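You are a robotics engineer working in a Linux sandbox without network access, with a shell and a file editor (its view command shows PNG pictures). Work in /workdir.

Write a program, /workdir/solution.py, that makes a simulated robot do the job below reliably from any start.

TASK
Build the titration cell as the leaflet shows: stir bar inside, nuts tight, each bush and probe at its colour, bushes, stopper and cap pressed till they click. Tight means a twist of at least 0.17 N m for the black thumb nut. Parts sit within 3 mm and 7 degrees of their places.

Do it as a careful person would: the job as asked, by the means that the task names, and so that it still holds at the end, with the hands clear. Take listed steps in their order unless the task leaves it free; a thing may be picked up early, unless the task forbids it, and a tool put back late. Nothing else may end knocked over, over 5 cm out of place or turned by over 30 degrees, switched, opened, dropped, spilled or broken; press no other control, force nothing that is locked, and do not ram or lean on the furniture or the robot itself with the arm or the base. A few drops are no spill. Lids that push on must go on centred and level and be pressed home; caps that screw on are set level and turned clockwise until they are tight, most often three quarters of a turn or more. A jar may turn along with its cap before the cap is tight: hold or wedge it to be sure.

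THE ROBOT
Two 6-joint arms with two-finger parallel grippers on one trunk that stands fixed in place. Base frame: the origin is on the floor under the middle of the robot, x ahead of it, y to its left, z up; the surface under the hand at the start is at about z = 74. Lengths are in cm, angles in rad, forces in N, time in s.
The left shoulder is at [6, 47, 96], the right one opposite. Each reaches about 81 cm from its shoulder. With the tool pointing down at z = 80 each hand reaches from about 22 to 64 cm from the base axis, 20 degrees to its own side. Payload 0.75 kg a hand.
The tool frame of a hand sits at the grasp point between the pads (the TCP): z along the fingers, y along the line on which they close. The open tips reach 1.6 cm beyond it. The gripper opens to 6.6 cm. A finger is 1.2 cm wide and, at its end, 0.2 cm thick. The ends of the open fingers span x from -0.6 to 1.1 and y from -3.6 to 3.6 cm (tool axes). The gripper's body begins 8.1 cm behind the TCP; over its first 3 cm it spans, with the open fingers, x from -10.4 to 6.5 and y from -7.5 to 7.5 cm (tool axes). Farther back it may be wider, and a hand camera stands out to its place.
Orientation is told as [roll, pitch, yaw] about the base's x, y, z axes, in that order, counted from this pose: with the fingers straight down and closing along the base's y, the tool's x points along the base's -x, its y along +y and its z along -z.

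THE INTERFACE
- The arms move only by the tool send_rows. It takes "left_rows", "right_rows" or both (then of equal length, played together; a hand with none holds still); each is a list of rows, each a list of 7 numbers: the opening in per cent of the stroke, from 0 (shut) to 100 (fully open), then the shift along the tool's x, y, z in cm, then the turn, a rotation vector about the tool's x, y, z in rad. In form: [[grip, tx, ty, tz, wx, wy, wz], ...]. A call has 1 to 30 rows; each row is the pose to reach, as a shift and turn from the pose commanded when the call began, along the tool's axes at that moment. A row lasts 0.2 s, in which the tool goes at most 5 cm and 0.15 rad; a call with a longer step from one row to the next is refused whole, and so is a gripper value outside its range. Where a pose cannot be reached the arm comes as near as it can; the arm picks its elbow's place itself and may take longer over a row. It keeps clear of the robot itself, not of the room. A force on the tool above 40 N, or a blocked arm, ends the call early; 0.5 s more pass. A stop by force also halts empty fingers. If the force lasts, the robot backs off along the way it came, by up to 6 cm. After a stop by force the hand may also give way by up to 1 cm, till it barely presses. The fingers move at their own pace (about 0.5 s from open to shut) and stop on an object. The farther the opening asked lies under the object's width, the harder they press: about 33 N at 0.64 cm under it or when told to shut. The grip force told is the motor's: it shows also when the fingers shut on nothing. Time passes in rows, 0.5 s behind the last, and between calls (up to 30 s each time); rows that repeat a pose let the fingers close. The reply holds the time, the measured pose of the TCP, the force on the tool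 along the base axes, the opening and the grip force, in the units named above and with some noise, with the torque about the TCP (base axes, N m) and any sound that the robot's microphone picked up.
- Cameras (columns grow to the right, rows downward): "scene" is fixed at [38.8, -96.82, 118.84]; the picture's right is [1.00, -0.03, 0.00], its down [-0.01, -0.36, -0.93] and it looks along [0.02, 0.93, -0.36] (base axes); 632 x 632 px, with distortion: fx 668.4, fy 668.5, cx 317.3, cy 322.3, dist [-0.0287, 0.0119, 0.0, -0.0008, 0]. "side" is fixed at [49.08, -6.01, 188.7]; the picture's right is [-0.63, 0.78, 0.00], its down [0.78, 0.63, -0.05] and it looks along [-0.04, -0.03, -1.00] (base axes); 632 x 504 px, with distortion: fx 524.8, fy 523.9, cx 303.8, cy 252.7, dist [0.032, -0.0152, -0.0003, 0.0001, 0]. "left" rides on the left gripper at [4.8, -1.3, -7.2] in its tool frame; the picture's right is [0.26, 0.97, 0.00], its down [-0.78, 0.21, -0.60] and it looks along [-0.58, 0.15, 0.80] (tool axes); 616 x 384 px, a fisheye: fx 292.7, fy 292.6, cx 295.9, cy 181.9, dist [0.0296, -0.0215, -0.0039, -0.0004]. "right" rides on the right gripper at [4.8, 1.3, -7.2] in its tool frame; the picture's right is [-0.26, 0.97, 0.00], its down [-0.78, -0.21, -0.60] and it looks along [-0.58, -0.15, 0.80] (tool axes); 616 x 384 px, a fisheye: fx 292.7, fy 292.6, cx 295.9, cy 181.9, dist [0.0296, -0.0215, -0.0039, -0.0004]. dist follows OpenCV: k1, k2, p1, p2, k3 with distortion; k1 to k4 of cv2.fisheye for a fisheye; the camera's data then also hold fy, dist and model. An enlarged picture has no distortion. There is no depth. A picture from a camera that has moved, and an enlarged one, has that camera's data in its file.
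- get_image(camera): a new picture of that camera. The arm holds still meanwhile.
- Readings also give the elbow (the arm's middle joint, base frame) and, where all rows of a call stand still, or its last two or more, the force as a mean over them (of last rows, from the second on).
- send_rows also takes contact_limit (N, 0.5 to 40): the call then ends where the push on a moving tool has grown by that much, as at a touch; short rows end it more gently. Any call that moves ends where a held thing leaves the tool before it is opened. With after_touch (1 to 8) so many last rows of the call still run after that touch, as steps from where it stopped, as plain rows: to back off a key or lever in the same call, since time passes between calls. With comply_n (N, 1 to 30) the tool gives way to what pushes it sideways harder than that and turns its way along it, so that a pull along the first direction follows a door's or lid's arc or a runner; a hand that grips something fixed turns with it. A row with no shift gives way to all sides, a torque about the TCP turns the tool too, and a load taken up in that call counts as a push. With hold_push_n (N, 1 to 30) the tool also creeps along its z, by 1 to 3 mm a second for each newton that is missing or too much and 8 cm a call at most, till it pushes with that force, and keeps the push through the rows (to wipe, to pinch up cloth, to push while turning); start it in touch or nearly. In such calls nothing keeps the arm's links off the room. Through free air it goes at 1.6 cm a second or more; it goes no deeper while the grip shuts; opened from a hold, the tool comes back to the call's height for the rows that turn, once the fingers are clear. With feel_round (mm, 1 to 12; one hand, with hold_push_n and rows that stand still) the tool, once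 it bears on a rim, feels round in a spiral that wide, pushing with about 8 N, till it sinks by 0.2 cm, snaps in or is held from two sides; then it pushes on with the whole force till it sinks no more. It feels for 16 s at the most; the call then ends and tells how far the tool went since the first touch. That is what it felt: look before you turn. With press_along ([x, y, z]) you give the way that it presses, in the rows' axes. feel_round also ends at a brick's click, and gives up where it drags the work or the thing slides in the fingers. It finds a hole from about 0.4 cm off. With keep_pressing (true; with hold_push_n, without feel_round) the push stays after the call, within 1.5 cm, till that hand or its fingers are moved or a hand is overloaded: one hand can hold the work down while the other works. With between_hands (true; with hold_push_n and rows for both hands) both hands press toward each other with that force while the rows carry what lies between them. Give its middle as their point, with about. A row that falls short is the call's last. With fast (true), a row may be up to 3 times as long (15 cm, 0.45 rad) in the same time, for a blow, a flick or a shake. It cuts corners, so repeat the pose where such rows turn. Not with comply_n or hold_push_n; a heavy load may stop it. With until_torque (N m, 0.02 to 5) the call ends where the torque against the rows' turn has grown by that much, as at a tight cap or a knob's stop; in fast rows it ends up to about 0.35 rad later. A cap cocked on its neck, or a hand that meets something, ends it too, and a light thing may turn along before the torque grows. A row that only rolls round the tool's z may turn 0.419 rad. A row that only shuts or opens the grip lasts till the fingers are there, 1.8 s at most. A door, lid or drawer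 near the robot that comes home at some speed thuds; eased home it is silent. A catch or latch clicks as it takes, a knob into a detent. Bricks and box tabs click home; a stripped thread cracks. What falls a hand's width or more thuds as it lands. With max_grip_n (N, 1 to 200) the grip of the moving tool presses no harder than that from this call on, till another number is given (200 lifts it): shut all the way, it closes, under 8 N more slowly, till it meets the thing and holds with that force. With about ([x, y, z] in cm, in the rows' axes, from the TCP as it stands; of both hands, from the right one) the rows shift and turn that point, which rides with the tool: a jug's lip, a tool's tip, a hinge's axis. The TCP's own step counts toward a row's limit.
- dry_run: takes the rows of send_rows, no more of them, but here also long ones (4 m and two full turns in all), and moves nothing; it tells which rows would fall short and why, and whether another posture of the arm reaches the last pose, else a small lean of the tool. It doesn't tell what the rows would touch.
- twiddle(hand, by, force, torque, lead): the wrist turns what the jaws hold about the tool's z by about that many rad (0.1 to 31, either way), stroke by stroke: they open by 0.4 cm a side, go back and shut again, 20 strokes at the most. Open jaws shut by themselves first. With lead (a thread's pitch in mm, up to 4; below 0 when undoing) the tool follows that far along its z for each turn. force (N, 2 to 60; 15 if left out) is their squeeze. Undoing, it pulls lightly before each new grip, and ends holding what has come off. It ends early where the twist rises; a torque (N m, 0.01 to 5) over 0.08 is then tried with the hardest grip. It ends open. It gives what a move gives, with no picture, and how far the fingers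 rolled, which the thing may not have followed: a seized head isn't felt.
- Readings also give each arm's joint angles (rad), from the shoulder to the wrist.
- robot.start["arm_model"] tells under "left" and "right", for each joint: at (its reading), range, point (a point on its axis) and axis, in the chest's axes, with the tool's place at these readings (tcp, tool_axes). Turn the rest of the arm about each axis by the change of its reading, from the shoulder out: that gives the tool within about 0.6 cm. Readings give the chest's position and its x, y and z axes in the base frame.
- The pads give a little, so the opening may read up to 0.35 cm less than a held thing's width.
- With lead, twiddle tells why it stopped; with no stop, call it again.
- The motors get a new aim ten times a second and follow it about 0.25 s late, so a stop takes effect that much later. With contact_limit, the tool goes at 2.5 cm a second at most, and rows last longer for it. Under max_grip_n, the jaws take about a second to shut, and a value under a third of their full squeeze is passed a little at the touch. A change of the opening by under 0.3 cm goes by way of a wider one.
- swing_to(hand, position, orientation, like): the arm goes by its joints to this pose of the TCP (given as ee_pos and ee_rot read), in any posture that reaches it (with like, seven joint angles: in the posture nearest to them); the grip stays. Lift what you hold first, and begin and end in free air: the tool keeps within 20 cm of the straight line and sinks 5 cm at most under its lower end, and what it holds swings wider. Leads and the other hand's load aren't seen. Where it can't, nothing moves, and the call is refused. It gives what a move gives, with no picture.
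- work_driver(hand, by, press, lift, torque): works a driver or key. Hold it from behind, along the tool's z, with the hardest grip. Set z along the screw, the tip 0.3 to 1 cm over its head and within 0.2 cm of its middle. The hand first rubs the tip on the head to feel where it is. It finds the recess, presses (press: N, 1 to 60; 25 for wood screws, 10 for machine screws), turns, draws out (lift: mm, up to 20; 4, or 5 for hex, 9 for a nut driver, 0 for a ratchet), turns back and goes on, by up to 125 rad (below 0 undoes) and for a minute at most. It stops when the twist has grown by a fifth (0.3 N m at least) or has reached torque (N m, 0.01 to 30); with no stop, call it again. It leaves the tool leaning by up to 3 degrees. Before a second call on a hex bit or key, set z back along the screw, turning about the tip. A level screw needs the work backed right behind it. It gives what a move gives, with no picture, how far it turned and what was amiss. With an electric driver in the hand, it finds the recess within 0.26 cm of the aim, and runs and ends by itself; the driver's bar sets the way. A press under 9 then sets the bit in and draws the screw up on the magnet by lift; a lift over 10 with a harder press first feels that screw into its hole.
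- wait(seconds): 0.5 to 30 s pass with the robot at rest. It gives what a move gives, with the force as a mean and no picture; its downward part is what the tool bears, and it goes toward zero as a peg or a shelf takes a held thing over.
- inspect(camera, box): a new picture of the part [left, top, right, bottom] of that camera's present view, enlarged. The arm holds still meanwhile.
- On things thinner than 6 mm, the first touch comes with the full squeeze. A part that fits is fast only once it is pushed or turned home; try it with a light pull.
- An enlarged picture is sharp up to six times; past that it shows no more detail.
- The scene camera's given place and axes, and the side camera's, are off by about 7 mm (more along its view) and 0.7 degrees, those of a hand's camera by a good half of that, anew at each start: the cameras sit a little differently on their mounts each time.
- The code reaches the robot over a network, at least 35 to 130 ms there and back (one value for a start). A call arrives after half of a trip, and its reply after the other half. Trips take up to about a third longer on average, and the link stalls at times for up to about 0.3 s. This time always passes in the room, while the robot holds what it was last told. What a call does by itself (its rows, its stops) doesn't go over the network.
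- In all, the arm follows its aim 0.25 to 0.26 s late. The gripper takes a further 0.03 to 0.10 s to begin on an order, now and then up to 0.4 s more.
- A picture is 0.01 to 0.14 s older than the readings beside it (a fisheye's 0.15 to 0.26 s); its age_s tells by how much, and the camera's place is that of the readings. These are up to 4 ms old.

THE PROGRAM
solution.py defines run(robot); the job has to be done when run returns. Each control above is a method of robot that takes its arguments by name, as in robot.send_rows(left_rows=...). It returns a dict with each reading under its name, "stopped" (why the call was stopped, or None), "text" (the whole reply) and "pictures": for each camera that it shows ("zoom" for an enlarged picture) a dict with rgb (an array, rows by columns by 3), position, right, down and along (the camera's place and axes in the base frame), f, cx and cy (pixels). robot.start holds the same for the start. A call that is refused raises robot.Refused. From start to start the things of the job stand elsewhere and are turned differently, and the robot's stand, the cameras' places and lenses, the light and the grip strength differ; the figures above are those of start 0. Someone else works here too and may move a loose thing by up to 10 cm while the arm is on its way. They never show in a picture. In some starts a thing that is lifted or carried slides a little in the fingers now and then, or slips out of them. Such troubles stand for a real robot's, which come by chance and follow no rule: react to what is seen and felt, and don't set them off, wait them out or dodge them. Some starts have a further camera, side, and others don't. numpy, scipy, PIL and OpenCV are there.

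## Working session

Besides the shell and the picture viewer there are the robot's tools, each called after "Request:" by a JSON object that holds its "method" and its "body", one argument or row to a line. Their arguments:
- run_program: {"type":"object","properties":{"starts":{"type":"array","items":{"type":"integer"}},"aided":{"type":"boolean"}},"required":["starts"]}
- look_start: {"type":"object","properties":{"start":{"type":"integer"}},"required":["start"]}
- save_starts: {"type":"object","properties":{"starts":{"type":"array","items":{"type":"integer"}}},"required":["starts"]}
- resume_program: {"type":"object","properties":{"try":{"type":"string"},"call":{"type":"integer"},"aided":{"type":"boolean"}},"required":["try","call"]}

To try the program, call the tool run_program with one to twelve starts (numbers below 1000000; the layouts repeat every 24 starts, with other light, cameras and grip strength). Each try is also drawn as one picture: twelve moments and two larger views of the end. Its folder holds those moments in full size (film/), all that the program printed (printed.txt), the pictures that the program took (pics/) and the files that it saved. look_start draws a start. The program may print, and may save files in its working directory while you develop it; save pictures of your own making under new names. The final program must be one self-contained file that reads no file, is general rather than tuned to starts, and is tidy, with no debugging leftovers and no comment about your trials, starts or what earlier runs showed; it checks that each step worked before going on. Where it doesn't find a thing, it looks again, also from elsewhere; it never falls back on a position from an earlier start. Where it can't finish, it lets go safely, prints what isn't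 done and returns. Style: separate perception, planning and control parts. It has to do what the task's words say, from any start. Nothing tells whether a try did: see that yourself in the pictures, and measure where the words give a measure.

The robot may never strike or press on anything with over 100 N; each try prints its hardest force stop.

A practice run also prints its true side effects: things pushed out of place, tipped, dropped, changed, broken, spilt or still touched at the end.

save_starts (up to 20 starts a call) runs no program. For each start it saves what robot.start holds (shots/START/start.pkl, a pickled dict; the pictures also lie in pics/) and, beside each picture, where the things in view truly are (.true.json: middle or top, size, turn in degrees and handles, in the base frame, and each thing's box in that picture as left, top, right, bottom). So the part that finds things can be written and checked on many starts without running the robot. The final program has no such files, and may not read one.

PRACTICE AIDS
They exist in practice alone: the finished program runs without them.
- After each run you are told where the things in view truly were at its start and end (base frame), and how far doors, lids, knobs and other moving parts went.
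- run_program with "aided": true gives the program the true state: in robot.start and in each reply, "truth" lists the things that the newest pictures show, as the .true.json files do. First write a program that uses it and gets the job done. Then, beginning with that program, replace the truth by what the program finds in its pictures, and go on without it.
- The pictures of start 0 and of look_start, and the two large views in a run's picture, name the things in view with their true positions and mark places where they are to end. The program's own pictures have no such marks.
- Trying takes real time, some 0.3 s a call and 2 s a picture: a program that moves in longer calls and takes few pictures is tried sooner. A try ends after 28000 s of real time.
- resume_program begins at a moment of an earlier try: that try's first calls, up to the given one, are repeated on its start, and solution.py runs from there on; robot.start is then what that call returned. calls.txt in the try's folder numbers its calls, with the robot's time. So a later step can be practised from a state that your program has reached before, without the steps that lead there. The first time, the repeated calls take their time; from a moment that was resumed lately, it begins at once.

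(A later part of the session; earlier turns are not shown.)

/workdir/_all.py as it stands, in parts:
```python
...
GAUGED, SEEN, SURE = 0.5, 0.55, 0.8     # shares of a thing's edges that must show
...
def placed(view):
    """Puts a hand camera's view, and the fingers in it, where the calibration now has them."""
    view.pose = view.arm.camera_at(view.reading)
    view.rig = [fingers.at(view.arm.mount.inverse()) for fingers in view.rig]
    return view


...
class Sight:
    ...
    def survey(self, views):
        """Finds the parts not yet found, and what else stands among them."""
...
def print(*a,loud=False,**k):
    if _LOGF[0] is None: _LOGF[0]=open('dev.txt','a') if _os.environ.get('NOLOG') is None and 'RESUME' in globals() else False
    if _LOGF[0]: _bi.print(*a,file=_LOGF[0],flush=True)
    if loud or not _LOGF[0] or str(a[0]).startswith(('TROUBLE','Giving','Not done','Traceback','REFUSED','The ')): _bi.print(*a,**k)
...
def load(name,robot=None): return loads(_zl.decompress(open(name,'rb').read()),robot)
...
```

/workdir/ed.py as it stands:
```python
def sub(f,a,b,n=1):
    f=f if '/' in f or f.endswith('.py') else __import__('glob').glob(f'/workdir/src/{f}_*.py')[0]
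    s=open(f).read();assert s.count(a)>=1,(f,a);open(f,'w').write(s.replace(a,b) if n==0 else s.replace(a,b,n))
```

```bash
cd /workdir; cat src/f_planning.py
```

```text
# ======================================================================================
# Planning: where to look from, how to hold a part and which way to carry it
# ======================================================================================

# Heights over the table at which the hand may travel, each with the gap that it must keep there.
TRAVEL_LEVELS = [*((level, 2.5) for level in (4, 7, 10, 13, 15.5, 18, 20.5, 24)), (28, 1.0)]
HOVER = 3.5                 # how far over a part on the table the hand waits
PICK_PLAY, RELEASE_PLAY = 1.8, 0.8      # how much wider than a part the fingers open
LEG_COST = 4.0
STROKE_STEP = 0.12         # rad between the tool poses that turn a nut
SPINS = rot_z(np.arange(24) * np.pi / 12)


def gap_between(moving, fixed, most):
    return min(most, *(a.gap_to(b, most) for a in moving for b in fixed))


def clearance(moving, fixed, most):
    """The least gap between two lists of bodies, or of the first above the table."""
    return min(gap_between(moving, fixed, most), *(body.bottom - TABLE for body in moving))


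def excess(value, limit):
    return np.maximum(value - limit, 0.0)


def pinch(lean, heading, at, floor):
    """The tool pose with the pads over a point and the fingertips just at a floor."""
    R = leaning(lean, heading)
    lowest = (at_height(FINGER_TIP, FINGERTIP[2]) @ R[2]).min()
    return Pose([*(at - R @ PAD)[:2], floor - lowest], R)


@lru_cache(maxsize=None)
def grasps(kind):
    """Tool poses in a part's frame; spinning them about its axis gives all the ways to hold it."""
    leans, (low, high) = np.radians([0, 10, 20, 28, 35, 42, 48, 54, 62, 70]), kind.band
    floors = [] if kind is BAR else np.arange(low, max(high - 1.2, low + 0.1), 0.7)
    found = [pinch(lean, 0.0, ORIGIN, floor) for lean in leans for floor in floors]
    if "lying" in kind.rests:
        rest = kind.rests["lying"]
        found += [rest.inverse() @ pinch(lean, heading, rest(kind.mark), 0.15)
                  for lean in leans[:7] for heading in (0.0, np.pi)]
    if "overturned" in kind.rests:
        floor = kind.length - high + 0.3
        found += [kind.rests["overturned"].inverse() @ pinch(lean, 0.0, ORIGIN, floor)
                  for lean in leans[2:8]]
    return found


def strain(q):
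    """How ill postures suit fine work: near a limit, stretched, or with the wrist in line."""
    bend = q[..., 2] - ELBOW_STRAIGHT
    cost = ((excess(0.75, bend) / 0.35) ** 2 + 3.0 * excess(0.35, np.abs(q[..., 4]))
            + 0.2 * q[..., 3] ** 2 + 0.1 * q[..., 5] ** 2)
    feasible = (bend > 0.3) & ((q > JOINT_LOW + 0.12) & (q < JOINT_HIGH - 0.12)).all(-1)
    return np.where(feasible, cost, np.inf)


class Place:
    """A pose of a part, with the cost of each way to hold it there: by arm, grasp and spin.

    The part comes or goes straight up by rise. Costs grow as ways are checked for room.
    """

    def __init__(self, planner, part, pose, rise, play, extra=0.0):
        self.planner, self.part, self.pose, self.rise, self.play = planner, part, pose, rise, play
        ways = grasps(part.kind)
        self.R = pose.R @ SPINS @ np.array([way.R for way in ways])[:, None]
        self.p = pose(np.einsum("sij,gj->gsi", SPINS, [way.p for way in ways]))
        self.cost = np.full((len(planner.arms), *self.p.shape[:2]), np.inf)
        self.checked, self.is_last = set(), False
        level = (np.abs(self.R[..., 2, 1]) < 0.1) & (self.R[..., 2, 2] < -0.25)
        p, R = self.p[level], self.R[level]
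        hand = planner.hand_cost(p, R) + extra
        for cost, arm in zip(self.cost, planner.arms):
            low = arm.linkage.solve(p, R)
            high = arm.linkage.solve(p + UP * rise, R, low)
            flips = np.where(low[:, 4] * high[:, 4] > 0, (low[:, 3] - high[:, 3]) ** 2, np.inf)
            cost[level] = hand + flips + (strain(low) + strain(high)) / 2

    def tool(self, way):
        return Pose(self.p[way[1:]], self.R[way[1:]])

    def check(self, way):
        """Adds what the things nearby cost a way; True if that had been done before."""
        if way in self.checked:
            return True
        self.checked.add(way)
        arm, part = self.planner.arms[way[0]], self.part
        fixed = self.planner.obstacles(arm, part, idle=True)
        for height in (0.0, 0.35, self.rise / 2, self.rise):
            tool = self.tool(way).raised(height)
            fingers, *rest = arm.linkage.bodies(arm.linkage.solve(tool.p, tool.R),
                                                part.kind.width + self.play, arm.side)
            near, far = clearance([fingers], fixed, 0.5), clearance(rest, [*fixed, part.at(self.pose)], 2.5)
            if near < 0.05 or far < 0.6:
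                self.cost[way] = np.inf
                return False
            if height == 0.35:
                self.cost[way] += 4.0 * (0.5 - near) + 0.6 * (2.5 - far) - 0.2
        return False


class Leg:
    """The cheapest way to carry a part from one place to another in one hold."""

    def __init__(self, start, end):
        self.start, self.end = start, end
        sides = start.part.kind.sides or len(SPINS)
        a, b = (place.cost.reshape(*place.cost.shape[:2], sides, -1) for place in (start, end))
        total = a.min(2) + b.min(2)
        arm, grasp, turn = map(int, np.unravel_index(total.argmin(), total.shape))
        self.ways = [(arm, grasp, int(side[arm, grasp, :, turn].argmin()) * total.shape[2] + turn)
                     for side in (a, b)]
        self.cost, self.arm = total[arm, grasp, turn] + LEG_COST, start.planner.arms[arm]

    def check(self):
        return self.start.check(self.ways[0]) and self.end.check(self.ways[1])

    @property
    def pick(self):
        return self.start.tool(self.ways[0])

    @property
    def hold(self):
        """The part's pose in the tool's frame."""
        return self.pick.inverse() @ self.start.pose

    @property
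    def goal(self):
        """The part's pose at the end."""
        return self.end.tool(self.ways[1]) @ self.hold


def ranked(routes):
    """The legs of the open ones among some routes, each a list of places, the cheapest first."""
    heap = [(0.0, k) for k in range(len(routes))]
    while heap:
        known, k = heapq.heappop(heap)
        legs = [Leg(a, b) for a, b in zip(routes[k], routes[k][1:])]
        cost = sum(leg.cost for leg in legs)
        if cost < np.inf:
            if cost <= known + 1e-9 and all(leg.check() for leg in legs):
                yield legs
            else:
                heapq.heappush(heap, (cost, k))


def cheapest(routes):
    return next(ranked(routes), [])


class Planner:
    """Chooses postures and ways for the arms from what is known of the world."""

    def __init__(self, arms, world):
        self.arms, self.world = arms, world

    def viewing(self, arm, target, distance, slant, lean, swerve=0.0):
        """Joint angles from which the camera sees a target, slanting from straight down."""
        heading = bearing(target - arm.linkage.shoulder) + swerve
        R = leaning(lean, heading)
        eye = target - distance * leaning(slant, heading)[:, 2]
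        tool = arm.linkage.within_reach(Pose(eye - R @ arm.mount.p, R))
        return arm.linkage.solve(tool.p, tool.R)

    def watching(self, arm):
        """The posture in which an idle arm looks on."""
        return self.viewing(arm, self.world.cell.pose.p + UP * 12.0, 35.0, 1.15, 0.95)

    def aside(self, arm):
        """A posture on the arm's own side, out of the other one's way."""
        return self.viewing(arm, np.array([36.0, 0.8 * arm.linkage.shoulder[1], TABLE]), 38.0, 0.35, 0.1)

    def overview(self, arm):
        """A posture from which the middle of the table shows."""
        return self.viewing(arm, np.array([50.0, 0.0, TABLE]), 48.0, 0.7, 0.6)

    def tour(self, arm):
        """Postures from which to see the cell from all round, and the arm's half of the table."""
        cell, side = self.world.cell.pose.p, np.sign(arm.linkage.shoulder[1])
        near = [(34, 0.8, 0.5, 0.0), (27, 0.55, 0.25, 0.55), (27, 0.95, 0.7, 0.55),
                (24, 0.95, 0.7, 0.0), (27, 0.95, 0.7, -0.55), (27, 0.55, 0.25, -0.55)]
        far = [(6, 27), (-12, 31), (-12, 12)]
        return ([self.viewing(arm, cell + UP * 6.0, distance, slant, lean, swerve * side)
                 for distance, slant, lean, swerve in near]
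                + [self.viewing(arm, cell + [x, y * side, 0], 33.0, 0.35, 0.1) for x, y in far])

    def round_trip(self, arm, place):
        """Postures from which to see what lies around a place on the table."""
        return [self.viewing(arm, place, distance, slant, slant - 0.3, swerve)
                for distance, slant, swerve in ((30, 0.3, 0.0), (29, 0.6, 0.6), (29, 0.6, -0.6))]

    def haunts(self, part):
        """The places on the table round which to look for a part, the likeliest first."""
        places = list(self.world.cell.pose.p + at_height(
            [[-12, 22], [3, 22], [-15, -3], [-12, -27], [5, -27]], 0.0))
        if part.last_seen is None:
            return places
        places.sort(key=lambda place: flat_distance(place, part.last_seen))
        return [np.array([*part.last_seen[:2], TABLE]), *places]

    def in_order(self, parts):
        """The parts of a step, with the seats farthest from the rack's arm first."""
        shoulder = self.arms[1].linkage.shoulder
        return sorted(parts, key=lambda part: -flat_distance(part.home.p, shoulder))

    def obstacles(self, arm, load=None, idle=False):
        """What an arm must keep clear of; with idle, the other arm is taken to be looking on."""
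        other = arm.other
        bodies = other.linkage.bodies(self.watching(other), STROKE, other.side) if idle else other.bodies()
        return [body for body in (*self.world.bodies, *bodies, BENCH) if body is not load]

    def hand_cost(self, p, R):
        """What tool poses cost for their lean, for lying low and for nearing the leaflet."""
        corners = p[:, None] + np.einsum("nij,cj->nci", R, PALM.hull.corners)
        height = corners[..., 2] - TABLE
        limit = np.maximum(self.world.cell.pose.p[0] + 12.0, p[:, :1] + 1.0)
        behind = (corners[..., 0] - 0.3 * height - limit).max(1)
        cost = (1.5 * (np.arccos(np.minimum(-R[:, 2, 2], 1.0)) - 0.5) ** 2 + 0.3 * excess(3.0, height.min(1))
                + excess(behind, 0.0))
        return np.where((height.min(1) > 0.6) & (behind < 3.0), cost, np.inf)

    def goals(self, part):
        """The places that count as a part's own: for the bar, any low over the vessel's floor."""
        if part.kind is not BAR:
            return [Place(self, part, part.home, part.kind.entry + 1.2, RELEASE_PLAY)]
        goals = []
        for arm, ahead, slope, fall in itertools.product(self.arms, (0.8, 1.5, 2.2), (0.0, 0.35, 0.7),
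                                                         np.arange(0.3, 4.5, 0.6)):
            heading = rot_z(bearing(part.home.p - arm.linkage.shoulder))
            pose = Pose(part.home.p, heading) @ Pose([ahead, 0, 0], rot_y(np.pi / 2 + slope)) @ Pose(-BAR.mark)
            pose = pose.raised(part.home.p[2] + fall - part.at(pose).bottom)
            goals.append(Place(self, part, pose, POST_TOP - VESSEL_FLOOR, RELEASE_PLAY,
                               fall + slope + 0.3 * ahead))
        return goals

    def relays(self, part, rests):
        """Free places on the table where a part may be set down and taken anew, by spot."""
        kind, ground = part.kind, self.world.ground
        others = np.vstack([body.pose(body.shape.skin[::4]) for body in self.world.bodies
                            if body is not part]) * [1, 1, 0] + UP * (TABLE + 0.5)
        room, spots = (1.5 if kind is LID else 3.5), []
        for at in [part.pose.p[:2], *(ground.middle[:2] + grid(span(20, 5), span(45, 5)))]:
            near = others[np.linalg.norm(others[:, :2] - at, axis=1) < kind.shape.hull.radius * 2 + room]
            poses = [Pose([*at, TABLE], rot_z(yaw + part.pose.yaw)) @ kind.rests[rest] for rest in rests
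                     for yaw in np.arange(12 if kind.sides == 1 or rest == "lying" else 1) * np.pi / 6]
            spots.append([Place(self, part, pose, HOVER, PICK_PLAY) for pose in poses
                          if ground.distance(pose(kind.shape.hull.corners)).max() < 1.0
                          and kind.shape.hull.distance(pose.inverse()(near)).min(initial=room) >= room])
        return spots

    def route(self, part):
        """The legs by which a part gets to its own place."""
        kind = part.kind
        racked = "racked" in kind.rests and part.pose.tilt < 0.5
        start = Place(self, part, part.pose, kind.entry + 0.8 if racked else HOVER, PICK_PLAY)
        for tool in part.tried:
            start.cost[:, (start.R * tool.R).sum((-1, -2)) > 2.85] += 2.0
        goals = self.goals(part)
        for goal in goals:
            goal.is_last = True
        routes = [[start, goal] for goal in goals]
        legs = cheapest(routes)
        if racked or legs and legs[0].cost < 2 * LEG_COST + 2.0:
            return legs
        goals = [legs[0].end for legs in itertools.islice(ranked([[goal] * 2 for goal in goals]), 12)]
        upright = kind.stands and part.pose.tilt < 2.0
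        spots = self.relays(part, ["upright" if upright else "lying"])
        legs = cheapest(routes + [[start, relay, goal] for spot in spots for relay in spot for goal in goals])
        if legs:
            return legs
        spots = self.relays(part, [rest for rest in kind.rests if rest in ("upright", "lying")])
        return cheapest([[start, first, second, goal] for spot in spots for goal in goals[:1]
                         for first, second in itertools.permutations(spot, 2)])

    def stroke(self, nut):
        """The arm that can turn a nut farthest in one go, and its tool poses for that, clockwise."""
        strokes = []
        for arm, lean in itertools.product(self.arms, np.radians(np.arange(5, 56, 5))):
            at, tools = nut.home.p, []
            ahead = bearing(at - arm.linkage.shoulder)
            for sense in (-1, 1):
                tools.reverse()
                q = arm.linkage.solve(at, leaning(lean, ahead))
                for turn in np.arange(sense > 0, 14) * STROKE_STEP * -sense:
                    tool = pinch(lean, ahead - turn, at, at[2] + NUT.band[0])
                    before, q = q, arm.linkage.solve(tool.p + UP * 0.6, tool.R, q)
                    if (strain(q) + self.hand_cost(tool.p[None], tool.R[None])[0] > 2.0
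                            or abs(q[4]) < 0.25 or turn and np.abs(q - before).max() > 0.3):
                        break
                    tools.append(tool)
            strokes.append((len(tools) * np.cos(lean), arm, tools[::-1]))
        return max(strokes, key=lambda stroke: stroke[0])[1:]

    def swings(self, arm, goal):
        """Pairs of postures over the arm's own and over a goal, with a clear swing between."""
        def moving(q):
            bodies = arm.linkage.bodies(q, max(arm.width, arm.opening), arm.side)
            return bodies + ([arm.load.at(bodies[0].pose @ arm.hold)] if arm.load else [])

        def lifted(q, level):
            height = max(0.0, TABLE + level - min(body.bottom for body in moving(q)))
            tool = arm.linkage.within_reach(arm.linkage.tool(q).raised(height))
            return arm.linkage.solve(tool.p, tool.R, q) if height else q

        def passes_other(a, b, gap):
            return all(gap_between(moving(q), other, 1.0) > gap for q in arm.linkage.straight_way(a, b))

        fixed, other = self.obstacles(arm, arm.load), arm.other.bodies()
        least = gap_between(moving(arm.q), other, 0.6) - 0.1
        for level, gap in TRAVEL_LEVELS:
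            a, b = lifted(arm.q, level), lifted(goal, level)
            way = np.linspace(a, b, int(np.abs(b - a) @ [25, 25, 15, 5, 5, 3]) + 3)
            if (all(clearance(moving(q), fixed, gap) >= gap for q in way)
                    and passes_other(arm.q, a, least) and passes_other(b, goal, 0.5)):
                yield a, b
```

```bash
cd /workdir; cat src/b_things.py; cat src/c_linkage.py
```

```text
# ======================================================================================
# The things of the job, and the gripper
# ======================================================================================

TABLE = 74.0

LIGHT = np.full(3, 1 / 3)
DARK = -LIGHT
EITHER = np.full(3, 9.0)
SLATE = np.array([-0.7, -1.3, 2.0])
HUE = {"red": np.array([1.0, -0.5, -0.5]), "green": np.array([-0.8, 1.0, -0.2]),
       "blue": np.array([-0.8, -0.2, 1.0]), "yellow": np.array([0.5, 0.5, -1.0]),
       "orange": np.array([1.0, 0.0, -1.0]), "purple": np.array([1.0, -2.0, 1.0])}

# The cell and its lid: x runs to the rear, y to the left; the origin lies under the middle.
STUDS = np.array([[1.4, 7.8], [1.4, -7.8]])
PORTS = {colour: 3.3 * rot_z(k * 2 * np.pi / 5)[:2, 0]
         for k, colour in enumerate(["blue", "orange", "green", "red", "yellow"])}
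PLATE_TOP, VESSEL_FLOOR, POST_TOP, STUD_TOP = 3.4, 3.85, 10.0, 12.15
VESSEL_RADIUS = 4.63
LID_TOP, BOSS_TOP = 1.0, 3.0
SPIGOT, BUSH_TOP, STEM = 1.0, 2.2, 1.4
RACK_TOP = 6.8
THREAD_PITCH = 0.1


def rod(radius, z0, z1, chamfer=0.0):
    return [(radius, z0), (radius, z1 - chamfer)] + [(radius - chamfer, z1)] * (chamfer > 0)


def cell_shape():
    shape = Shape(0.4)
    shape.prism(rectangle(6.52, 9.53), PLATE_TOP - 0.4, PLATE_TOP, SLATE, rims=(ORIGIN, None))
    shape.prism(rectangle(6.15, 9.12), 0.0, PLATE_TOP - 0.4, ORIGIN, rims=(DARK, None))
    shape.lathe([(5.6, PLATE_TOP), (5.6, PLATE_TOP + 1.02)], DARK, solid=False)
    shape.solids.append(slab(circle(5.6, 32), PLATE_TOP, VESSEL_FLOOR))
    shape.rim(5.0, POST_TOP + 0.03, (0, 1), (1, 0), LIGHT, LIGHT)
    shape.paint(VESSEL_RADIUS, POST_TOP + 0.03, DARK)
    inner, outer = circle(VESSEL_RADIUS, 16), circle(5.1, 16)
    shape.glass = [slab(np.vstack([inner[[k - 1, k]], outer[[k - 1, k]]]), PLATE_TOP, POST_TOP)
                   for k in range(16)]
    shape.spacing = 0.25
    for at in STUDS:
        shape.lathe([(0.635, PLATE_TOP), (0.635, POST_TOP)], EITHER, at, top=LIGHT)
        shape.lathe(rod(0.29, POST_TOP, STUD_TOP + 0.05, 0.1), EITHER, at, ends=(False, True))
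    return shape.finished()


def lid_shape():
    shape = Shape(0.3)
    rim = outline(np.vstack([circle(5.4, 72), *(circle(1.3, 24, at) for at in STUDS)]))
    shape.prism(rim, 0.0, LID_TOP, LIGHT, top=LIGHT)
    shape.spacing = 0.2
    for colour, at in PORTS.items():
        shape.paint(1.32, LID_TOP, HUE[colour], at)
        shape.paint(1.02, LID_TOP, -HUE[colour], at)
    shape.lathe([(0.9, LID_TOP), (0.9, BOSS_TOP)], EITHER, top=LIGHT, ends=(False, True))
    return shape.finished()


def stack(*sections):
    """A turned part; each section is a profile with its contrast."""
    shape = Shape(0.15)
    for k, (profile, look) in enumerate(sections):
        below = sections[k - 1][0][-1][0] if k else 0.0
        above = sections[k + 1][0][0][0] if k + 1 < len(sections) else 0.0
        shape.lathe(profile, look, top=LIGHT, ends=(below < profile[0][0], above < profile[-1][0]))
    return shape.finished()


def laid(shape):
    """How a turned part lies on its side: on the face of its hull under its middle."""
    corners = shape.hull.corners
    side = np.c_[np.hypot(corners[:, 0], corners[:, 1]), corners[:, 2]]
    planes = ConvexHull(np.vstack([side, side * [-1, 1]])).equations
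    planes = planes[planes[:, 0] > 0.9]
    bulk = np.array([ConvexHull(solid.corners).volume for solid in shape.solids])
    weight = bulk @ [solid.middle[2] for solid in shape.solids] / bulk.sum()
    out, along, offset = planes[np.argmax(planes[:, 1] * weight + planes[:, 2])]
    return Pose([0, 0, -offset], rot_y(np.pi / 2 + np.arctan2(along, out)))


@dataclass(eq=False)
class Kind:
    """A sort of part. Its origin is the middle of the end that goes in first; z is its axis."""
    shape: Shape
    colour: str
    band: tuple                 # the stretch of its axis within which the fingertips hold it
    width: float                # its width there
    entry: float = 0.0          # its way from the first touch to its seat
    sides: int = 0              # how many turns about its axis look alike; 0 for a round part
    clicks: bool = False
    thread: float = 0.0         # the last stretch of that way, which has to be screwed down
    stands: bool = True         # whether it can stand on the table
    rests: dict = field(default_factory=dict)

    def __post_init__(self):
        self.length = self.shape.hull.corners[:, 2].max()
        self.mark = UP * np.mean(self.band)
        if self.stands:
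            self.rests["upright"] = Pose()
        if self.sides != 1:
            self.rests["lying"] = laid(self.shape)
        if self.stands and self.sides != 1:
            self.rests["overturned"] = Pose(UP * self.length, rot_y(np.pi))


def bush_kind(colour):
    shape = stack((rod(0.77, 0, SPIGOT), HUE[colour]), (rod(0.99, SPIGOT, BUSH_TOP), HUE[colour]))
    return Kind(shape, colour, (SPIGOT + 0.55, BUSH_TOP), 1.98, SPIGOT, clicks=True)


def tipped(radius, length):
    return [(radius - 0.08, 0.0), (radius, 0.12), (radius, length)]


def probe_kind(colour, shaft, shaft_radius, radius, body, pin, pin_radius, sides=0):
    top = shaft + body
    shape = stack((tipped(shaft_radius, shaft), EITHER))
    if sides:
        shape.prism(circle(radius, sides), shaft, top - 0.1, HUE[colour])
    else:
        shape.lathe(rod(radius, shaft, top, 0.1), HUE[colour])
    shape.lathe(rod(pin_radius, top, top + pin, 0.07), EITHER, ends=(False, True)).finished()
    return Kind(shape, colour, (shaft + 0.6, top - 0.1), 2 * radius, shaft, sides, stands=False,
                rests={"racked": Pose(UP * (RACK_TOP - shaft))})


def tube_kind(shaft=3.2):
    shape = stack((tipped(0.45, shaft), EITHER), (rod(0.8, shaft, shaft + 0.8), HUE["orange"]))
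    shape.lathe(rod(0.66, shaft + 1.0, shaft + 3.5), HUE["orange"], ends=(False, True), solid=False)
    shape.lathe(rod(0.8, shaft + 3.5, shaft + 4.2), EITHER, ends=(False, True), solid=False)
    shape.glass.append(slab(circle(0.8, 16), shaft + 0.8, shaft + 4.2))
    return Kind(shape.finished(), "orange", (shaft + 0.6, shaft + 4.0), 1.6, shaft, stands=False,
                rests={"racked": Pose(UP * (RACK_TOP - shaft))})


CELL = cell_shape()
BLOCK = Shape(0.2).prism(rectangle(2.0, 2.0, rounding=0.3), 0.0, 2.2, EITHER, top=EITHER)
BLOCK.paint(0.5, 2.2, DARK).finished()
SOCKET = Shape(solids=[slab(circle(2.5, 8), 0.0, RACK_TOP)])
LID = Kind(lid_shape(), "white", (LID_TOP + 0.5, BOSS_TOP), 1.8, STUD_TOP - POST_TOP, sides=1)
BAR = Kind(Shape(0.15).lathe([(0.34, 0), (0.48, 0.2), (0.48, 3.2), (0.34, 3.4)], LIGHT).finished(),
           "white", (0.3, 3.1), 0.9, stands=False)
NUT = Kind(stack((rod(0.72, 0, 0.4), DARK), (rod(1.24, 0.4, 1.5), DARK)).paint(0.34, 1.5, DARK),
           "black", (0.5, 1.5), 2.5, STUD_TOP - POST_TOP - LID_TOP, thread=0.62)
STOPPER = Kind(stack((rod(0.51, 0, STEM), EITHER), (rod(0.79, STEM, 3.0, 0.13), HUE["purple"])),
               "purple", (STEM + 0.55, 2.9), 1.6, STEM, clicks=True)
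CAP = Kind(stack((rod(1.1, 0, 1.3, 0.09), HUE["orange"])), "orange", (0.45, 1.3), 2.2, 0.8, clicks=True)
BUSHES = {colour: bush_kind(colour) for colour in PORTS}
PROBES = {"blue": probe_kind("blue", 6.2, 0.5, 0.75, 3.4, 0.8, 0.45),
          "yellow": probe_kind("yellow", 6.2, 0.25, 0.7, 2.4, 1.0, 0.3),
          "green": probe_kind("green", 6.2, 0.4, 0.7, 2.4, 1.0, 0.3),
          "red": probe_kind("red", 5.8, 0.3, 0.7, 2.4, 1.0, 0.3, sides=6),
          "orange": tube_kind()}


class Part(Body):
    """A loose part, and the seat on another body where it belongs."""

    def __init__(self, name, kind, host, seat):
        super().__init__(name, kind.shape)
        self.kind, self.host, self.seat = kind, host, Pose(seat)
        self.fitted, self.last_seen = False, None
        self.tried = []         # the tool poses in which it could not be taken
        self.mirages = []       # the places where it seemed to be, but was not on a closer look

    def lose(self, near):
        self.pose, self.last_seen = None, near

    def doubt(self):
        self.mirages.append(self.middle)
        self.lose(self.middle)

    def may_be_at(self, point):
        return sum(flat_distance(point, mirage) < 2.0 for mirage in self.mirages) < 3

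    @property
    def home(self):
        return self.host.pose @ self.seat

    def home_for(self, pose):
        """Of the poses in which it sits right, the one nearest to a pose."""
        home, sides = self.home, self.kind.sides
        spin = (home.inverse() @ pose.turned(rot_between(pose.axis, home.axis), pose.p)).yaw
        return home.spun(spin - wrap(spin * sides) / sides if sides else spin)

    def height_of(self, pose):
        """How far over its seat it is at a pose."""
        return self.home.inverse()(pose.p)[2]

    @property
    def is_started(self):
        """Whether it stands in the mouth of its seat, or deeper."""
        local = self.home.inverse() @ self.pose
        if self.kind is BAR:
            middle = local(BAR.mark)
            return np.hypot(*middle[:2]) < VESSEL_RADIUS and middle[2] < 1.0
        mouth = local(UP * (self.kind.entry - local.p[2]))
        return (local.p[2] < self.kind.entry - 0.1 and local.tilt < 0.2
                and np.hypot(*mouth[:2]) < 0.3)

    @property
    def is_down(self):
        """Whether it sits as deep in its seat as pushing takes it."""
        corners = self.shape.hull.corners
        rise = (self.home.inverse() @ self.pose)(corners)[:, 2] - corners[:, 2]
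        return self.is_started and rise.max() < self.kind.thread + 0.18


def parts_list(cell):
    """The parts, grouped by the leaflet's steps and in their order."""
    bar = Part("stir bar", BAR, cell, UP * VESSEL_FLOOR)
    lid = Part("lid", LID, cell, UP * POST_TOP)
    nuts = [Part(f"{side} thumb nut", NUT, cell, [*at, POST_TOP + LID_TOP])
            for side, at in zip(("left", "right"), STUDS)]
    bushes = {colour: Part(f"{colour} bush", kind, lid, [*PORTS[colour], LID_TOP - SPIGOT])
              for colour, kind in BUSHES.items()}
    stopper = Part("stopper", STOPPER, lid, UP * (BOSS_TOP - STEM))
    probes = {colour: Part(f"{colour} probe", kind, bushes[colour], UP * (BUSH_TOP - kind.entry))
              for colour, kind in PROBES.items()}
    cap = Part("cap", CAP, probes["orange"], UP * (PROBES["orange"].length - CAP.entry))
    return [[bar], [lid], nuts, list(bushes.values()), [stopper], list(probes.values()), [cap]]


# The gripper, in tool axes.
STROKE = 6.6
FINGERTIP = np.array([0.38, 0.0, 1.63])
PAD = np.array([FINGERTIP[0], 0.0, 0.75])
FINGER_TIP = np.array([[0.87, 0.22], [-0.11, 0.22], [-0.11, 0.0], [0.87, 0.0]])
FINGER_BASE = np.array([[1.8, 2.5], [-1.67, 2.5], [-1.67, 0.38], [1.8, 0.38]])
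FINGER_BASE_Z = -3.3
PALM = Shape(solids=[slab(rectangle(3.4, 7.5), -11.1, -8.1),
                     slab(rectangle(1.8, 2.5, (4.8, 0)), -10.0, -7.0),
                     slab(rectangle(2.7, 2.3, (-7.7, 0)), -12.5, -8.1),
                     slab(rectangle(4.5, 3.3, (-2.0, 0)), -15.0, -10.0),
                     slab(circle(3.6, 8), -22.5, -11.0)], halo=0.5)
BENCH = Body("bench", Shape(solids=[slab(rectangle(3.0, 60.0, (15.5, 0)), 80.0, 83.6),
                                    *(slab(circle(7.5, 8, (6, y)), 83.0, 99.0) for y in (-47, 47))]),
             Pose())
FOREARM = Shape(solids=[slab(circle(3.4, 8), -2.0, 31.0)], halo=0.5)


@lru_cache(maxsize=None)
def finger_shape(width):
    """Both fingers, open by width."""
    shape = Shape(0.12, halo=0.1)
    for side in (1, -1):
        base, tip = (((corners + [0, width / 2]) * [1, side])[::side]
                     for corners in (FINGER_BASE, FINGER_TIP))
        shape.loft(at_height(base, FINGER_BASE_Z), at_height(tip, FINGERTIP[2]), DARK,
                   rims=(ORIGIN, None))
        shape.solids.append(Solid([(sign * x, side * (y + width / 2), z) for sign in (-1, 1)
                                   for x, y1, z in ((1.9, 2.5, FINGER_BASE_Z), (2.9, 3.0, -4.6),
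                                                    (2.9, 3.0, -5.6), (2.2, 3.0, -8.1))
                                   for y in (0.3, y1)]))
    shape.edges = shape.edges[shape.edges[:, 0, 2] > -1.8]
    return shape.finished()
# ======================================================================================
# Kinematics of an arm
# ======================================================================================

UPPER_ARM = np.array([5.955, 0.0, 30.0])
LOWER_ARM, HAND_LENGTH, LONGEST_REACH = 30.0, 19.975, 59.9
JOINT_LOW = np.array([-3.05, -1.815, 0.035, -3.05, -1.83, -3.05])
JOINT_HIGH = np.array([3.05, 1.222, 3.107, 3.05, 2.2, 3.05])
ELBOW_STRAIGHT = np.arctan2(UPPER_ARM[0], UPPER_ARM[2])
HAND_DOWN = np.diag([-1.0, 1.0, -1.0])


def leaning(lean, heading=0.0):
    """Tool axes with the fingers leaning toward a heading and the camera behind them."""
    return rot_z(heading) @ rot_y(-lean) @ HAND_DOWN


class Linkage:
    """Waist, shoulder, elbow, forearm roll, wrist pitch and wrist roll."""

    TURNS = (rot_z, rot_y, rot_y, rot_z, rot_y, rot_z)
    AXES = (2, 1, 1, 2, 1, 2)
    LINKS = (ORIGIN, ORIGIN, UPPER_ARM, UP * LOWER_ARM, ORIGIN, ORIGIN)
    MASSES = ((1, UPPER_ARM / 2, 0.8), (2, UP * LOWER_ARM / 2, 0.6), (5, (-0.5, 0.0, 6.5), 0.9))

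    def __init__(self, shoulder):
        self.shoulder = shoulder

    def frames(self, q):
        frames = [Pose(self.shoulder)]
        for angle, link, turn in zip(q, self.LINKS, self.TURNS):
            frames.append(Pose(frames[-1](link), frames[-1].R @ turn(angle)))
        return frames[1:]

    def tool(self, q):
        return self.frames(q)[-1] @ Pose(UP * HAND_LENGTH)

    def jacobian(self, q, point):
        """How a point on the tool shifts and how the tool turns, for each joint."""
        frames = self.frames(q)
        axes = np.array([frame.R[:, k] for frame, k in zip(frames, self.AXES)])
        return np.vstack([np.cross(axes, point - [frame.p for frame in frames]).T, axes.T])

    def weight_torques(self, q):
        """The torque of the arm's own weight about each joint, in N m."""
        frames = self.frames(q)
        return sum(-0.0981 * mass * self.jacobian(q, frames[link](at))[2] * (np.arange(6) <= link)
                   for link, at, mass in self.MASSES)

    def solve(self, p, R, near=np.zeros(6)):
        """Joint angles for a tool pose or a stack of them; out of reach, the arm is straight."""
        wrist = p - R[..., 2] * HAND_LENGTH - self.shoulder
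        upper = np.linalg.norm(UPPER_ARM)
        bend = np.arccos(np.clip(((wrist ** 2).sum(-1) - upper ** 2 - LOWER_ARM ** 2)
                                 / (2 * upper * LOWER_ARM), -1, 1))
        waist = np.arctan2(wrist[..., 1], wrist[..., 0])
        dip = (np.arctan2(np.hypot(wrist[..., 0], wrist[..., 1]), wrist[..., 2])
               - np.arctan2(LOWER_ARM * np.sin(bend), upper + LOWER_ARM * np.cos(bend)))
        M = (rot_z(waist) @ rot_y(dip + bend)).swapaxes(-1, -2) @ R
        roll, spin = np.arctan2(M[..., 1, 2], M[..., 0, 2]), np.arctan2(M[..., 2, 1], -M[..., 2, 0])
        pitch = np.arccos(np.clip(M[..., 2, 2], -1, 1))
        arm = [waist, dip - ELBOW_STRAIGHT, bend + ELBOW_STRAIGHT]
        plain = np.stack([*arm, roll, pitch, spin], -1)
        flipped = np.stack([*arm, wrap(roll + np.pi), -pitch, wrap(spin + np.pi)], -1)
        nearer = np.abs(plain - near).sum(-1) <= np.abs(flipped - near).sum(-1)
        return np.where(nearer[..., None], plain, flipped)

    def within_reach(self, tool):
        """The tool pose, drawn toward the shoulder as far as it takes to reach it."""
        wrist = tool.p - tool.axis * HAND_LENGTH - self.shoulder
        return tool.shifted(-unit(wrist) * max(0.0, np.linalg.norm(wrist) - LONGEST_REACH))

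    def approach(self, start, goal, point, tolerance, ease):
        """Joint angles near start that bring the tool near goal, by weighted least squares.

        tolerance is the error allowed in the place of a point (tool axes) and in the tool's
        turn, along the base axes; ease is how far each joint may move for as much.
        """
        q, tolerance, ease = start, np.asarray(tolerance), np.broadcast_to(ease, 6)
        for _ in range(4):
            at = self.tool(q) @ Pose(point)
            rows = np.vstack([self.jacobian(q, at.p) / tolerance[:, None], np.diag(1 / ease)])
            misses = np.r_[at.twist_to(goal @ Pose(point)) / tolerance, (start - q) / ease]
            q = q + np.linalg.lstsq(rows, misses, rcond=None)[0]
            q = np.clip(q, JOINT_LOW, JOINT_HIGH)
        return q

    def straight_way(self, a, b):
        """Postures between two, with the tool on a straight line and the wrist never flipping."""
        start, end = self.tool(a), self.tool(b)
        shares = np.linspace(0, 1, int(np.linalg.norm(end.p - start.p) / 2.0 + np.abs(b - a).max() / 0.2) + 2)
        return [self.approach(a + share * (b - a), start.toward(end, share), ORIGIN, spread(0.02, 0.05), 0.1)
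                for share in shares[1:]]

    def bodies(self, q, width, side):
        """The fingers, the palm and the forearm."""
        tool = self.tool(q)
        return [Body(f"{side} fingers", finger_shape(round(width, 1)), tool),
                Body(f"{side} palm", PALM, tool), Body(f"{side} forearm", FOREARM, self.frames(q)[2])]
```

```bash
cd /workdir; cat hook.py; cat x/full.py; cat mk.py; cat dev.py; cat t35.py; cat lg.py
```

```text
# ---- development hook ----
import pickle as _pk, io as _io, time as _time, traceback as _tb, base64 as _b64, zlib as _zl, os as _os
np.set_printoptions(precision=2,suppress=True,linewidth=200)
import builtins as _bi
_LOGF=[None]
def print(*a,loud=False,**k):
    if _LOGF[0] is None: _LOGF[0]=open('dev.txt','a') if _os.environ.get('NOLOG') is None and 'RESUME' in globals() else False
    if _LOGF[0]: _bi.print(*a,file=_LOGF[0],flush=True)
    if loud or not _LOGF[0] or str(a[0]).startswith(('TROUBLE','Giving','Not done','Traceback','REFUSED','The ')): _bi.print(*a,**k)
class Proxy:
    def __init__(s,robot,n=0):
        s.robot,s.n,s.start,s.Refused,s.log,s.truth,s.job=robot,n,robot.start,robot.Refused,[],{},None
        s.keep(robot.start)
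    def keep(s,r):
        t=r.get('truth') or []
        if isinstance(t,dict): t=t.get('things',t)
        if t: s.last_truth=t
    def __getattr__(s,name):
        f=getattr(s.robot,name)
        def call(**kw):
            t0=_time.time()
            try: r=f(**kw)
            except s.Refused as e:
                print('REFUSED',name,str(e)[:200]);s.log.append(dict(n=s.n,name=name,refused=str(e)));raise
            s.n+=1;s.keep(r)
            fr=_tb.extract_stack()[-6:-1]
            s.log.append(dict(n=s.n,name=name,kw=kw,r={k:v for k,v in r.items() if k!='pictures'},dt=_time.time()-t0,where=[x.name for x in fr],
                 before={a.side:(a.aim,a.reading,a.offsets,a.bias.p,a.bias.R) for a in s.job.arms} if s.job else None))
            if r.get('stopped'): print('  STOP',s.n,name,str(r['stopped'])[:90])
            if r.get('heard'): print('  HEARD',s.n,r['heard'],name,[x.name for x in fr][-4:])
            if 'short' in r['text']: print('  TEXT',s.n,[l[:200] for l in r['text'].split('\n') if 'short' in l])
            return r
        return call
def _named():
    d={}
    for k,v in globals().items():
        if isinstance(v,(type,Kind,Shape)) and getattr(v,'__module__',None) in (Pose.__module__,): d[k]=v
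        if k in('BUSHES','PROBES'): d.update({f'{k}.{c}':x for c,x in v.items()})
    d.update({k+'.shape':v.shape for k,v in list(d.items()) if isinstance(v,Kind)})
    d['BENCH']=BENCH
    d.update({f'F.{w/10}':finger_shape(round(w/10,1)) for w in range(0,68)})
    return d
def dumps(obj):
    ids={id(v):k for k,v in _named().items()}
    class P(_pk.Pickler):
        def persistent_id(s,o):
            if isinstance(o,Proxy): return 'ROBOT'
            if isinstance(o,dict) and 'pictures' in o and not KEEP_RGB[0]: return 'NONE'
            return ids.get(id(o))
    b=_io.BytesIO();P(b,4).dump(obj);return b.getvalue()
def loads(b,robot=None):
    d=_named();d['ROBOT']=robot;d['NONE']=None
    class U(_pk.Unpickler):
        def persistent_load(s,k): return d[k]
    return U(_io.BytesIO(b)).load()
def _view_state(v):
    d={k:x for k,x in v.__dict__.items() if k not in('masks','blurs')};d['blurs']={}
    if not KEEP_RGB[0]: d['rgb']=None
    return d
KEEP_RGB=[True];View.__getstate__=_view_state
def save(name,obj,rgb=True):
    KEEP_RGB[0]=rgb;open(name,'wb').write(_zl.compress(dumps(obj),1));KEEP_RGB[0]=True
def load(name,robot=None): return loads(_zl.decompress(open(name,'rb').read()),robot)
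def snap(job,tag=''):
    save(f'state_{job.robot.n:04d}.bin',job,rgb=False);print(f'[{job.robot.n}] t={_time.time()-T0:.0f} cpu={_time.process_time():.0f}',tag)
T0=_time.time()
def run(robot):
    if RESUME:
        px=Proxy(robot,RESUME[1]);job=load(globals().get('STATE') or f'/workdir/runs/{RESUME[0]}/state_{RESUME[1]:04d}.bin',px)
    else:
        px=Proxy(robot);job=Job(px)
    px.job=job
    job.robot=px
    if not hasattr(job,'link'): job.link=Link(px)
    job.link.robot=px;job.link.arms=job.arms
    for o in (job.sight,*job.arms): o.link=job.link
    try: main(job)
    except Exception: print(_tb.format_exc()[-1500:],loud=True)
    finally: _pk.dump(px.log,open('log.pkl','wb'));print('end',px.n,'t=%.0f'%(_time.time()-T0),_time.strftime('%H:%M:%S',_time.gmtime(T0)),loud=True)
VERBOSE=set(); SHOTS=[0]
def debug(tag,*a):
    if tag in('spot','gauge','check'):
        name,share,views,bodies,covers=a;SHOTS[0]+=1;ims=[]
        print(f'  {tag}#{SHOTS[0]}',name,np.round(share,2))
        if PICS:
            for v in views:
                im=np.ascontiguousarray(v.rgb).copy()
                for b in bodies:
                    e=Edges(v,b,covers)
                    for p,w in zip(e.pixels,e.hits() if len(e) else []): cv2.circle(im,(int(round(p[0]*16)),int(round(p[1]*16))),12,(0,255,0) if w else (255,0,255),-1,cv2.LINE_AA,4)
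                ims.append(np.pad(im[::-1,::-1],((0,616-im.shape[0]),(0,0),(0,0))))
            cv2.imwrite(f'dbg_{SHOTS[0]:03d}.jpg',np.hstack(ims)[:,:,::-1],[1,92])
    elif tag=='say': print(*a)
    elif tag=='gauging':
        if SAVE_GAUGE: save(f'gauge_{SHOTS[0]+1:03d}.bin',(a[0].link.robot.n,*a),rgb=False)
    elif tag=='snap': snap(*a)
    elif tag=='st': st(*a)
    elif tag=='explored': a[0].views=a[1];save('explore.bin',a[0]);a[0].views=None
    elif tag=='found':
        print('  found',a[1].name,a[1].pose and (a[1].middle,round(a[1].pose.tilt,2)));a[0].views=a[2];save(f'find_{a[0].robot.n:04d}.bin',a[0]);a[0].views=None
    elif tag=='enter' and tag in VERBOSE: st(*a,'  enter')
    elif tag in VERBOSE: print('  ',tag,*[np.array2string(np.array(x)*(1e3 if tag=='settle' and k==2 else 1),precision=3 if k<2 else 0,suppress_small=True) for k,x in enumerate(a)])
PICS=True;SAVE_GAUGE=True
GLOBAL={}
def st(job,arm,tag=''): print(tag,'h %.2f'%arm.height,(arm.tool@arm.hold).twist_to(arm.load.home_for(arm.tool@arm.hold))[[0,1,3,4,5]]*[1,1,57,57,57],'F',np.array(job.robot.log[-1]['r'][arm.side+'_ft_force']),'T',arm.torque,'w',arm.width)
def upgrade(job):
    job.views=None;job.sight.calibration=None
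    for a,b in zip(job.arms,job.arms[::-1]):
        a.other=b
        for k,v in dict(trim=np.zeros((2,6)),load=None,hold=None).items(): a.__dict__.setdefault(k,v)
    for p in job.world.parts: p.__dict__.setdefault('last_seen',None)
    return {p.name:p for p in job.world.parts}
VERBOSE={'grip','enter'}
def main(job):
    job.run()
import sys,glob
src='\n\n'.join(open(f).read() for f in sorted(glob.glob('/workdir/src/*.py')))
if len(sys.argv)>1:
    src+='\n\n'+open('/workdir/hook.py').read()+'\n'+open(sys.argv[1]).read()+'\nRESUME=%r\n'%((sys.argv[2],int(sys.argv[3])) if len(sys.argv)>2 else None,)
compile(src,'solution.py','exec');open('/workdir/solution.py','w').write(src)
import glob,json,pickle,sys,os
from PIL import Image
ns={}
_src=''.join(open(f).read()+'\n\n' for f in sorted(glob.glob('/workdir/src/*.py')))
open(f'/workdir/_all{os.getpid()}.tmp','w').write(_src+open('/workdir/hook.py').read());os.replace(f'/workdir/_all{os.getpid()}.tmp','/workdir/_all.py')
from _all import *
import _all
np.set_printoptions(precision=2,suppress=True,linewidth=220)
def pic(f):
    p=json.load(open(f.replace('.png','.json')));p['rgb']=np.array(Image.open(f).convert('RGB'));return p
def lv(f): return View(pic(f))
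def draw(view,bodies,covers=(),k=2,slack=0.02,flip=False):
    im=cv2.resize(view.rgb.astype(np.uint8),None,fx=k,fy=k,interpolation=cv2.INTER_CUBIC)
    for b in bodies:
        e=Edges(view,b,covers)
        if not len(e): continue
        for p,w in zip(e.pixels,e.hits()):
            c=(0,255,0) if w else (255,0,255)
            q=(p+0.5)*k-0.5
            cv2.circle(im,(int(round(q[0]*16)),int(round(q[1]*16))),14,c,-1,cv2.LINE_AA,4)
    return im[::-1,::-1].copy() if flip else im
def sheet(ims,out,cols=2,scale=1.0,labels=None):
    W=max(i.shape[1] for i in ims);H=max(i.shape[0] for i in ims);rows=(len(ims)+cols-1)//cols
    M=np.zeros((H*rows,W*cols,3),np.uint8)
    for k,im in enumerate(ims):
        M[k//cols*H:k//cols*H+im.shape[0],k%cols*W:k%cols*W+im.shape[1]]=im
        if labels: cv2.putText(M,str(labels[k]),(k%cols*W+5,k//cols*H+int(18/scale)),0,0.55/scale,(255,255,0),max(1,int(1.5/scale)))
    if scale!=1: M=cv2.resize(M,None,fx=scale,fy=scale,interpolation=cv2.INTER_AREA)
    Image.fromarray(M).save(out)
from dev import *
import time
job=load(sys.argv[1]);P={p.name:p for p in job.world.parts};part=P[sys.argv[2]];part.pose=None
print(part.last_seen);t=time.time()
job.sight.retrieve(part,job.views,np.array([*part.last_seen[:2],TABLE]));print(time.time()-t,part.pose and part.middle)
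sheet([draw(v,[part] if part.pose else [],job.world.bodies,k=1.5,flip=True) for v in job.views],'v/a.png',2)
import sys,re
"""compact view of a dev log: python3 lg.py RUN [from-part]"""
for run in sys.argv[1:]:
    out=[];print('##',run)
    for l in open(f'/workdir/runs/{run}/dev.txt'):
        l=l.strip().replace('np.float64','')
        if l.startswith(('enter','grip','settle')): continue
        m=re.match(r'(spot|gauge)#(\d+) .*?(\[[\d. ]*\]|[\d.]+)$',l)
        if m:
            v=min(map(float,m[3].strip('[]').split()));out.append(f'{m[1][0]}{m[2]}:{v:.2f}' if v<0.7 else '');continue
        m=re.match(r'HEARD (\d+) (.*?) (send_rows|swing_to|wait|inspect|get_image) \[.(\w+)',l)
        if m: out.append(f'{m[2]}@{m[1]}' if m[2]!='snap' else 'S');continue
        m=re.match(r'leg (.*?) \[(.*)\]',l)
        if m: out.append('| '+''.join(x[0] for x in m[1].split())+' '+'+'.join(a[0].upper()+b for a,b in re.findall(r"\('(\w+)', (\d+)",m[2])));continue
        m=re.match(r'at \[(.*)\] (\w+) (\S+)',l)
        if m:
            v=list(map(float,m[1].split()));out.append('' if m[2]=='True' and m[3]=='0' and abs(v[2])<0.1 else f'at z{v[2]:.2f} {m[2][0]}{m[3]}');continue
        m=re.match(r'\[(\d+)\] t=(\d+)',l)
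        if m: out.append(f'[{m[1]}]');continue
        out.append(re.sub(r'\s+',' ',l)[:330])
    print(" ".join(x for x in out if x).replace("REFUSED swing_to it found no way there; nothing moved","R!").replace("TROUBLE","!!").replace("(the readings are from after the stop); the commanded pose is now the measured one","").replace("the force on the tool passed its limit at","F"))
```

```bash
cd /workdir; export OMP_NUM_THREADS=1; cp -r src bak/src_c8a
python3 - <<'E'
from ed import sub
sub('e','''                    found += [(share, merit, pose)] * (share + 0.3 * merit > SEEN + 0.12)
''','''                    if share + 0.3 * merit > LIKELY:
                        found.append((share, merit, pose))
''')
sub('e','''CELL_SEEN = 0.35
''','''CELL_SEEN = 0.35
LIKELY = 0.67                           # such a share, together with the merit of the colour
''')
E
cat > t41.py <<'E'
from dev import *
import time
for f in sys.argv[1:]:
    job=load(f);t=time.time()
    job.sight.survey([placed(v) for v in job.views])
    print(f,round(time.time()-t),[p.name for p in job.world.parts if p.pose is None],[b.name for b in job.world.fixtures],flush=True)
E
ls runs/026_start1/; python3 t41.py runs/026_start1/explore.bin runs/026_start6/explore.bin; python3 t35.py runs/025_start1/find_0110.bin "stir bar"; tail -n 9 t40.out
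```

```text
calls.txt
dev.txt
explore.bin
film
film.png
log.pkl
pics
printed.txt
solution.py
runs/026_start1/explore.bin 11 [] ['rack', 'block']
runs/026_start6/explore.bin 13 [] ['rack', 'block']
[58.07 -4.83 77.85]
  matches [(0.62, np.float64(0.74), array([58.9, -4.2, 78.3])), (0.6, np.float64(0.54), array([51.8, -1.3, 77.9]))]
1.7572674751281738 [58.87 -4.16 78.33]
9 sb:R35+L28<aside> l:L35 ltn:L20<l19> rtn:L48<r19> ob:L28 bb:L42 gb:R35 yb:R28 rb:R28 s:L35<aside><aside><back> op:R42 bp:R42 gp:R35 yp:R35 rp:R28 c:R42 40
10 sb:R0 l:L42 ltn:R42<aside><aside><back><r19> rtn:R20<aside><aside><back><r27> ob:R28<aside><aside><back> bb:L20+R28<aside><aside><back> gb:R10 yb:R28<aside><aside><back> rb:R28 s:R20 op:R28 bp:R28 gp:R28 yp:R28 rp:R28 c:R20 28
11 sb:R10<aside><back> l:L20+L42 ltn:R35<aside><aside><back><r19> rtn:R28<aside><aside><back><r27> ob:R28 bb:L20+R28<aside><aside><back> gb:R10 yb:R28<aside><aside><back> rb:R20 s:R20 op:R28 bp:R28 gp:R28 yp:R20 rp:R20 c:R20 59
12 sb:L28 l:L35 ltn:L42<l19> rtn:R35<r19> ob:L28 bb:L42 gb:R28 yb:L48 rb:R28 s:R35 op:R42 bp:R42 gp:R35 yp:R35 rp:R28 c:R48 20
13 sb:L20 l:L28 ltn:L20<l27> rtn:L42<r27> ob:L20 bb:L42 gb:R42 yb:R20 rb:R20 s:L28<aside> op:R35 bp:R35 gp:R28 yp:R28 rp:R28 c:R42 26
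14 sb:R10 l:L28+L48 ltn:R35<aside><aside><back><r15> rtn:R28<aside><aside><back><r27> ob:R20 bb:R48<aside><aside><back> gb:R35 yb:R28 rb:R20 s:R35 op:R28 bp:R28 gp:R28 yp:R28 rp:R28 c:R35 17
15 sb:L10 l:L20 ltn:L0<l27> rtn:L20<l19> ob:L20 bb:L35 gb:R48 yb:L42 rb:R35 s:L28 op:R54 bp:R54 gp:R48 yp:R42 rp:R35 c:R54 16
16 sb:L20+R10 l:L54 ltn:L42<r15> rtn:R35<aside><aside><back><r27> ob:L48 bb:R42<aside><aside><back> gb:R20 yb:L20+R28<aside><aside><back> rb:R20 s:R20 op:R28 bp:R28 gp:R28 yp:R28 rp:R28 c:R42 21
17 sb:R28+R10<aside> l:L20+L35 ltn:R35<aside><aside><back><l21> rtn:L48<r27> ob:R28<aside><aside><back> bb:L48 gb:R20 yb:R28<aside><aside><back> rb:R20 s:R42 op:R28 bp:R28 gp:R28 yp:R28 rp:R28 c:R42 29
```

```bash
cd /workdir; export OMP_NUM_THREADS=1; ls runs/025_start8/state_*; cat t40.py | head -60; python3 -c "import pyflakes" 
```

```text
runs/025_start8/state_0059.bin
runs/025_start8/state_0084.bin
runs/025_start8/state_0116.bin
runs/025_start8/state_0404.bin
runs/025_start8/state_0540.bin
runs/025_start8/state_0564.bin
runs/025_start8/state_0614.bin
runs/025_start8/state_0639.bin
runs/025_start8/state_0675.bin
runs/025_start8/state_0703.bin
runs/025_start8/state_0730.bin
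runs/025_start8/state_0760.bin
runs/025_start8/state_0794.bin
runs/025_start8/state_0826.bin
runs/025_start8/state_0854.bin
runs/025_start8/state_0882.bin
runs/025_start8/state_0945.bin
from t15 import *
def put(a,q): a.reading=q
def cross(j,a,goal,notes):
    for r,o in j.planner.swings(a,goal):
        for x,y in((a.q,r),(o,goal)):
            w=np.array([x]+a.linkage.straight_way(x,y))
            if np.abs(np.diff(w,axis=0)).max()>0.3 or np.abs(w[-1]-y).max()>0.01: notes.append('jump%.2f'%np.abs(np.diff(w,axis=0)).max())
        put(a,goal);return True
    return False
def travel(j,a,goal,notes):
    if cross(j,a,goal,notes): return
    notes.append('aside')
    if not(cross(j,a.other,j.planner.aside(a.other),notes) and cross(j,a,goal,notes)): notes.append('STUCK');put(a,goal)
def reach(j,a,tool,notes):
    if not j.is_watching(a.other): travel(j,a.other,j.planner.watching(a.other),notes)
    travel(j,a,a.linkage.solve(tool.p,tool.R),notes)
for i in eval(sys.argv[1]):
    j=true_job(i);out=[];t0=time.time();notes=[]
    for a in j.arms:
        for q in j.planner.tour(a):
            if not j.is_watching(a.other): travel(j,a.other,j.planner.watching(a.other),notes)
            travel(j,a,q,notes)
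    out+=notes
    for step in j.world.steps:
        for p in j.planner.in_order(step):
            legs=j.planner.route(p);n=''.join(x[0] for x in p.name.split());notes=[]
            for l in legs:
                a=l.arm;reach(j,a,l.pick.raised(HOVER),notes);t=l.pick.raised(l.start.rise);put(a,a.linkage.solve(t.p,t.R,a.q));a.load,a.hold=p,l.hold;a.width=a.opening=p.kind.width
                reach(j,a,(l.goal@l.hold.inverse()).raised(l.end.rise),notes);p.pose=l.goal;a.load=None
                if not j.is_watching(a.other): notes.append('back' if cross(j,a.other,j.planner.watching(a.other),notes) else 'NOBACK')
            p.pose=p.home if p.kind is not BAR else Pose(p.home.p)@BAR.rests['lying']
            if p.kind is NUT:
                a,tools=j.planner.stroke(p);notes.append(f'{a.side[0]}{len(tools)}');reach(j,a,tools[0].raised(3.1),notes)
            out.append(n+':'+('NONE' if not legs else '+'.join(map(show,legs)))+''.join('<'+x+'>' for x in notes))
    print(i,' '.join(out),round(time.time()-t0),flush=True)Traceback (most recent call last):
  File "<string>", line 1, in <module>
    import pyflakes
ModuleNotFoundError: No module named 'pyflakes'
```

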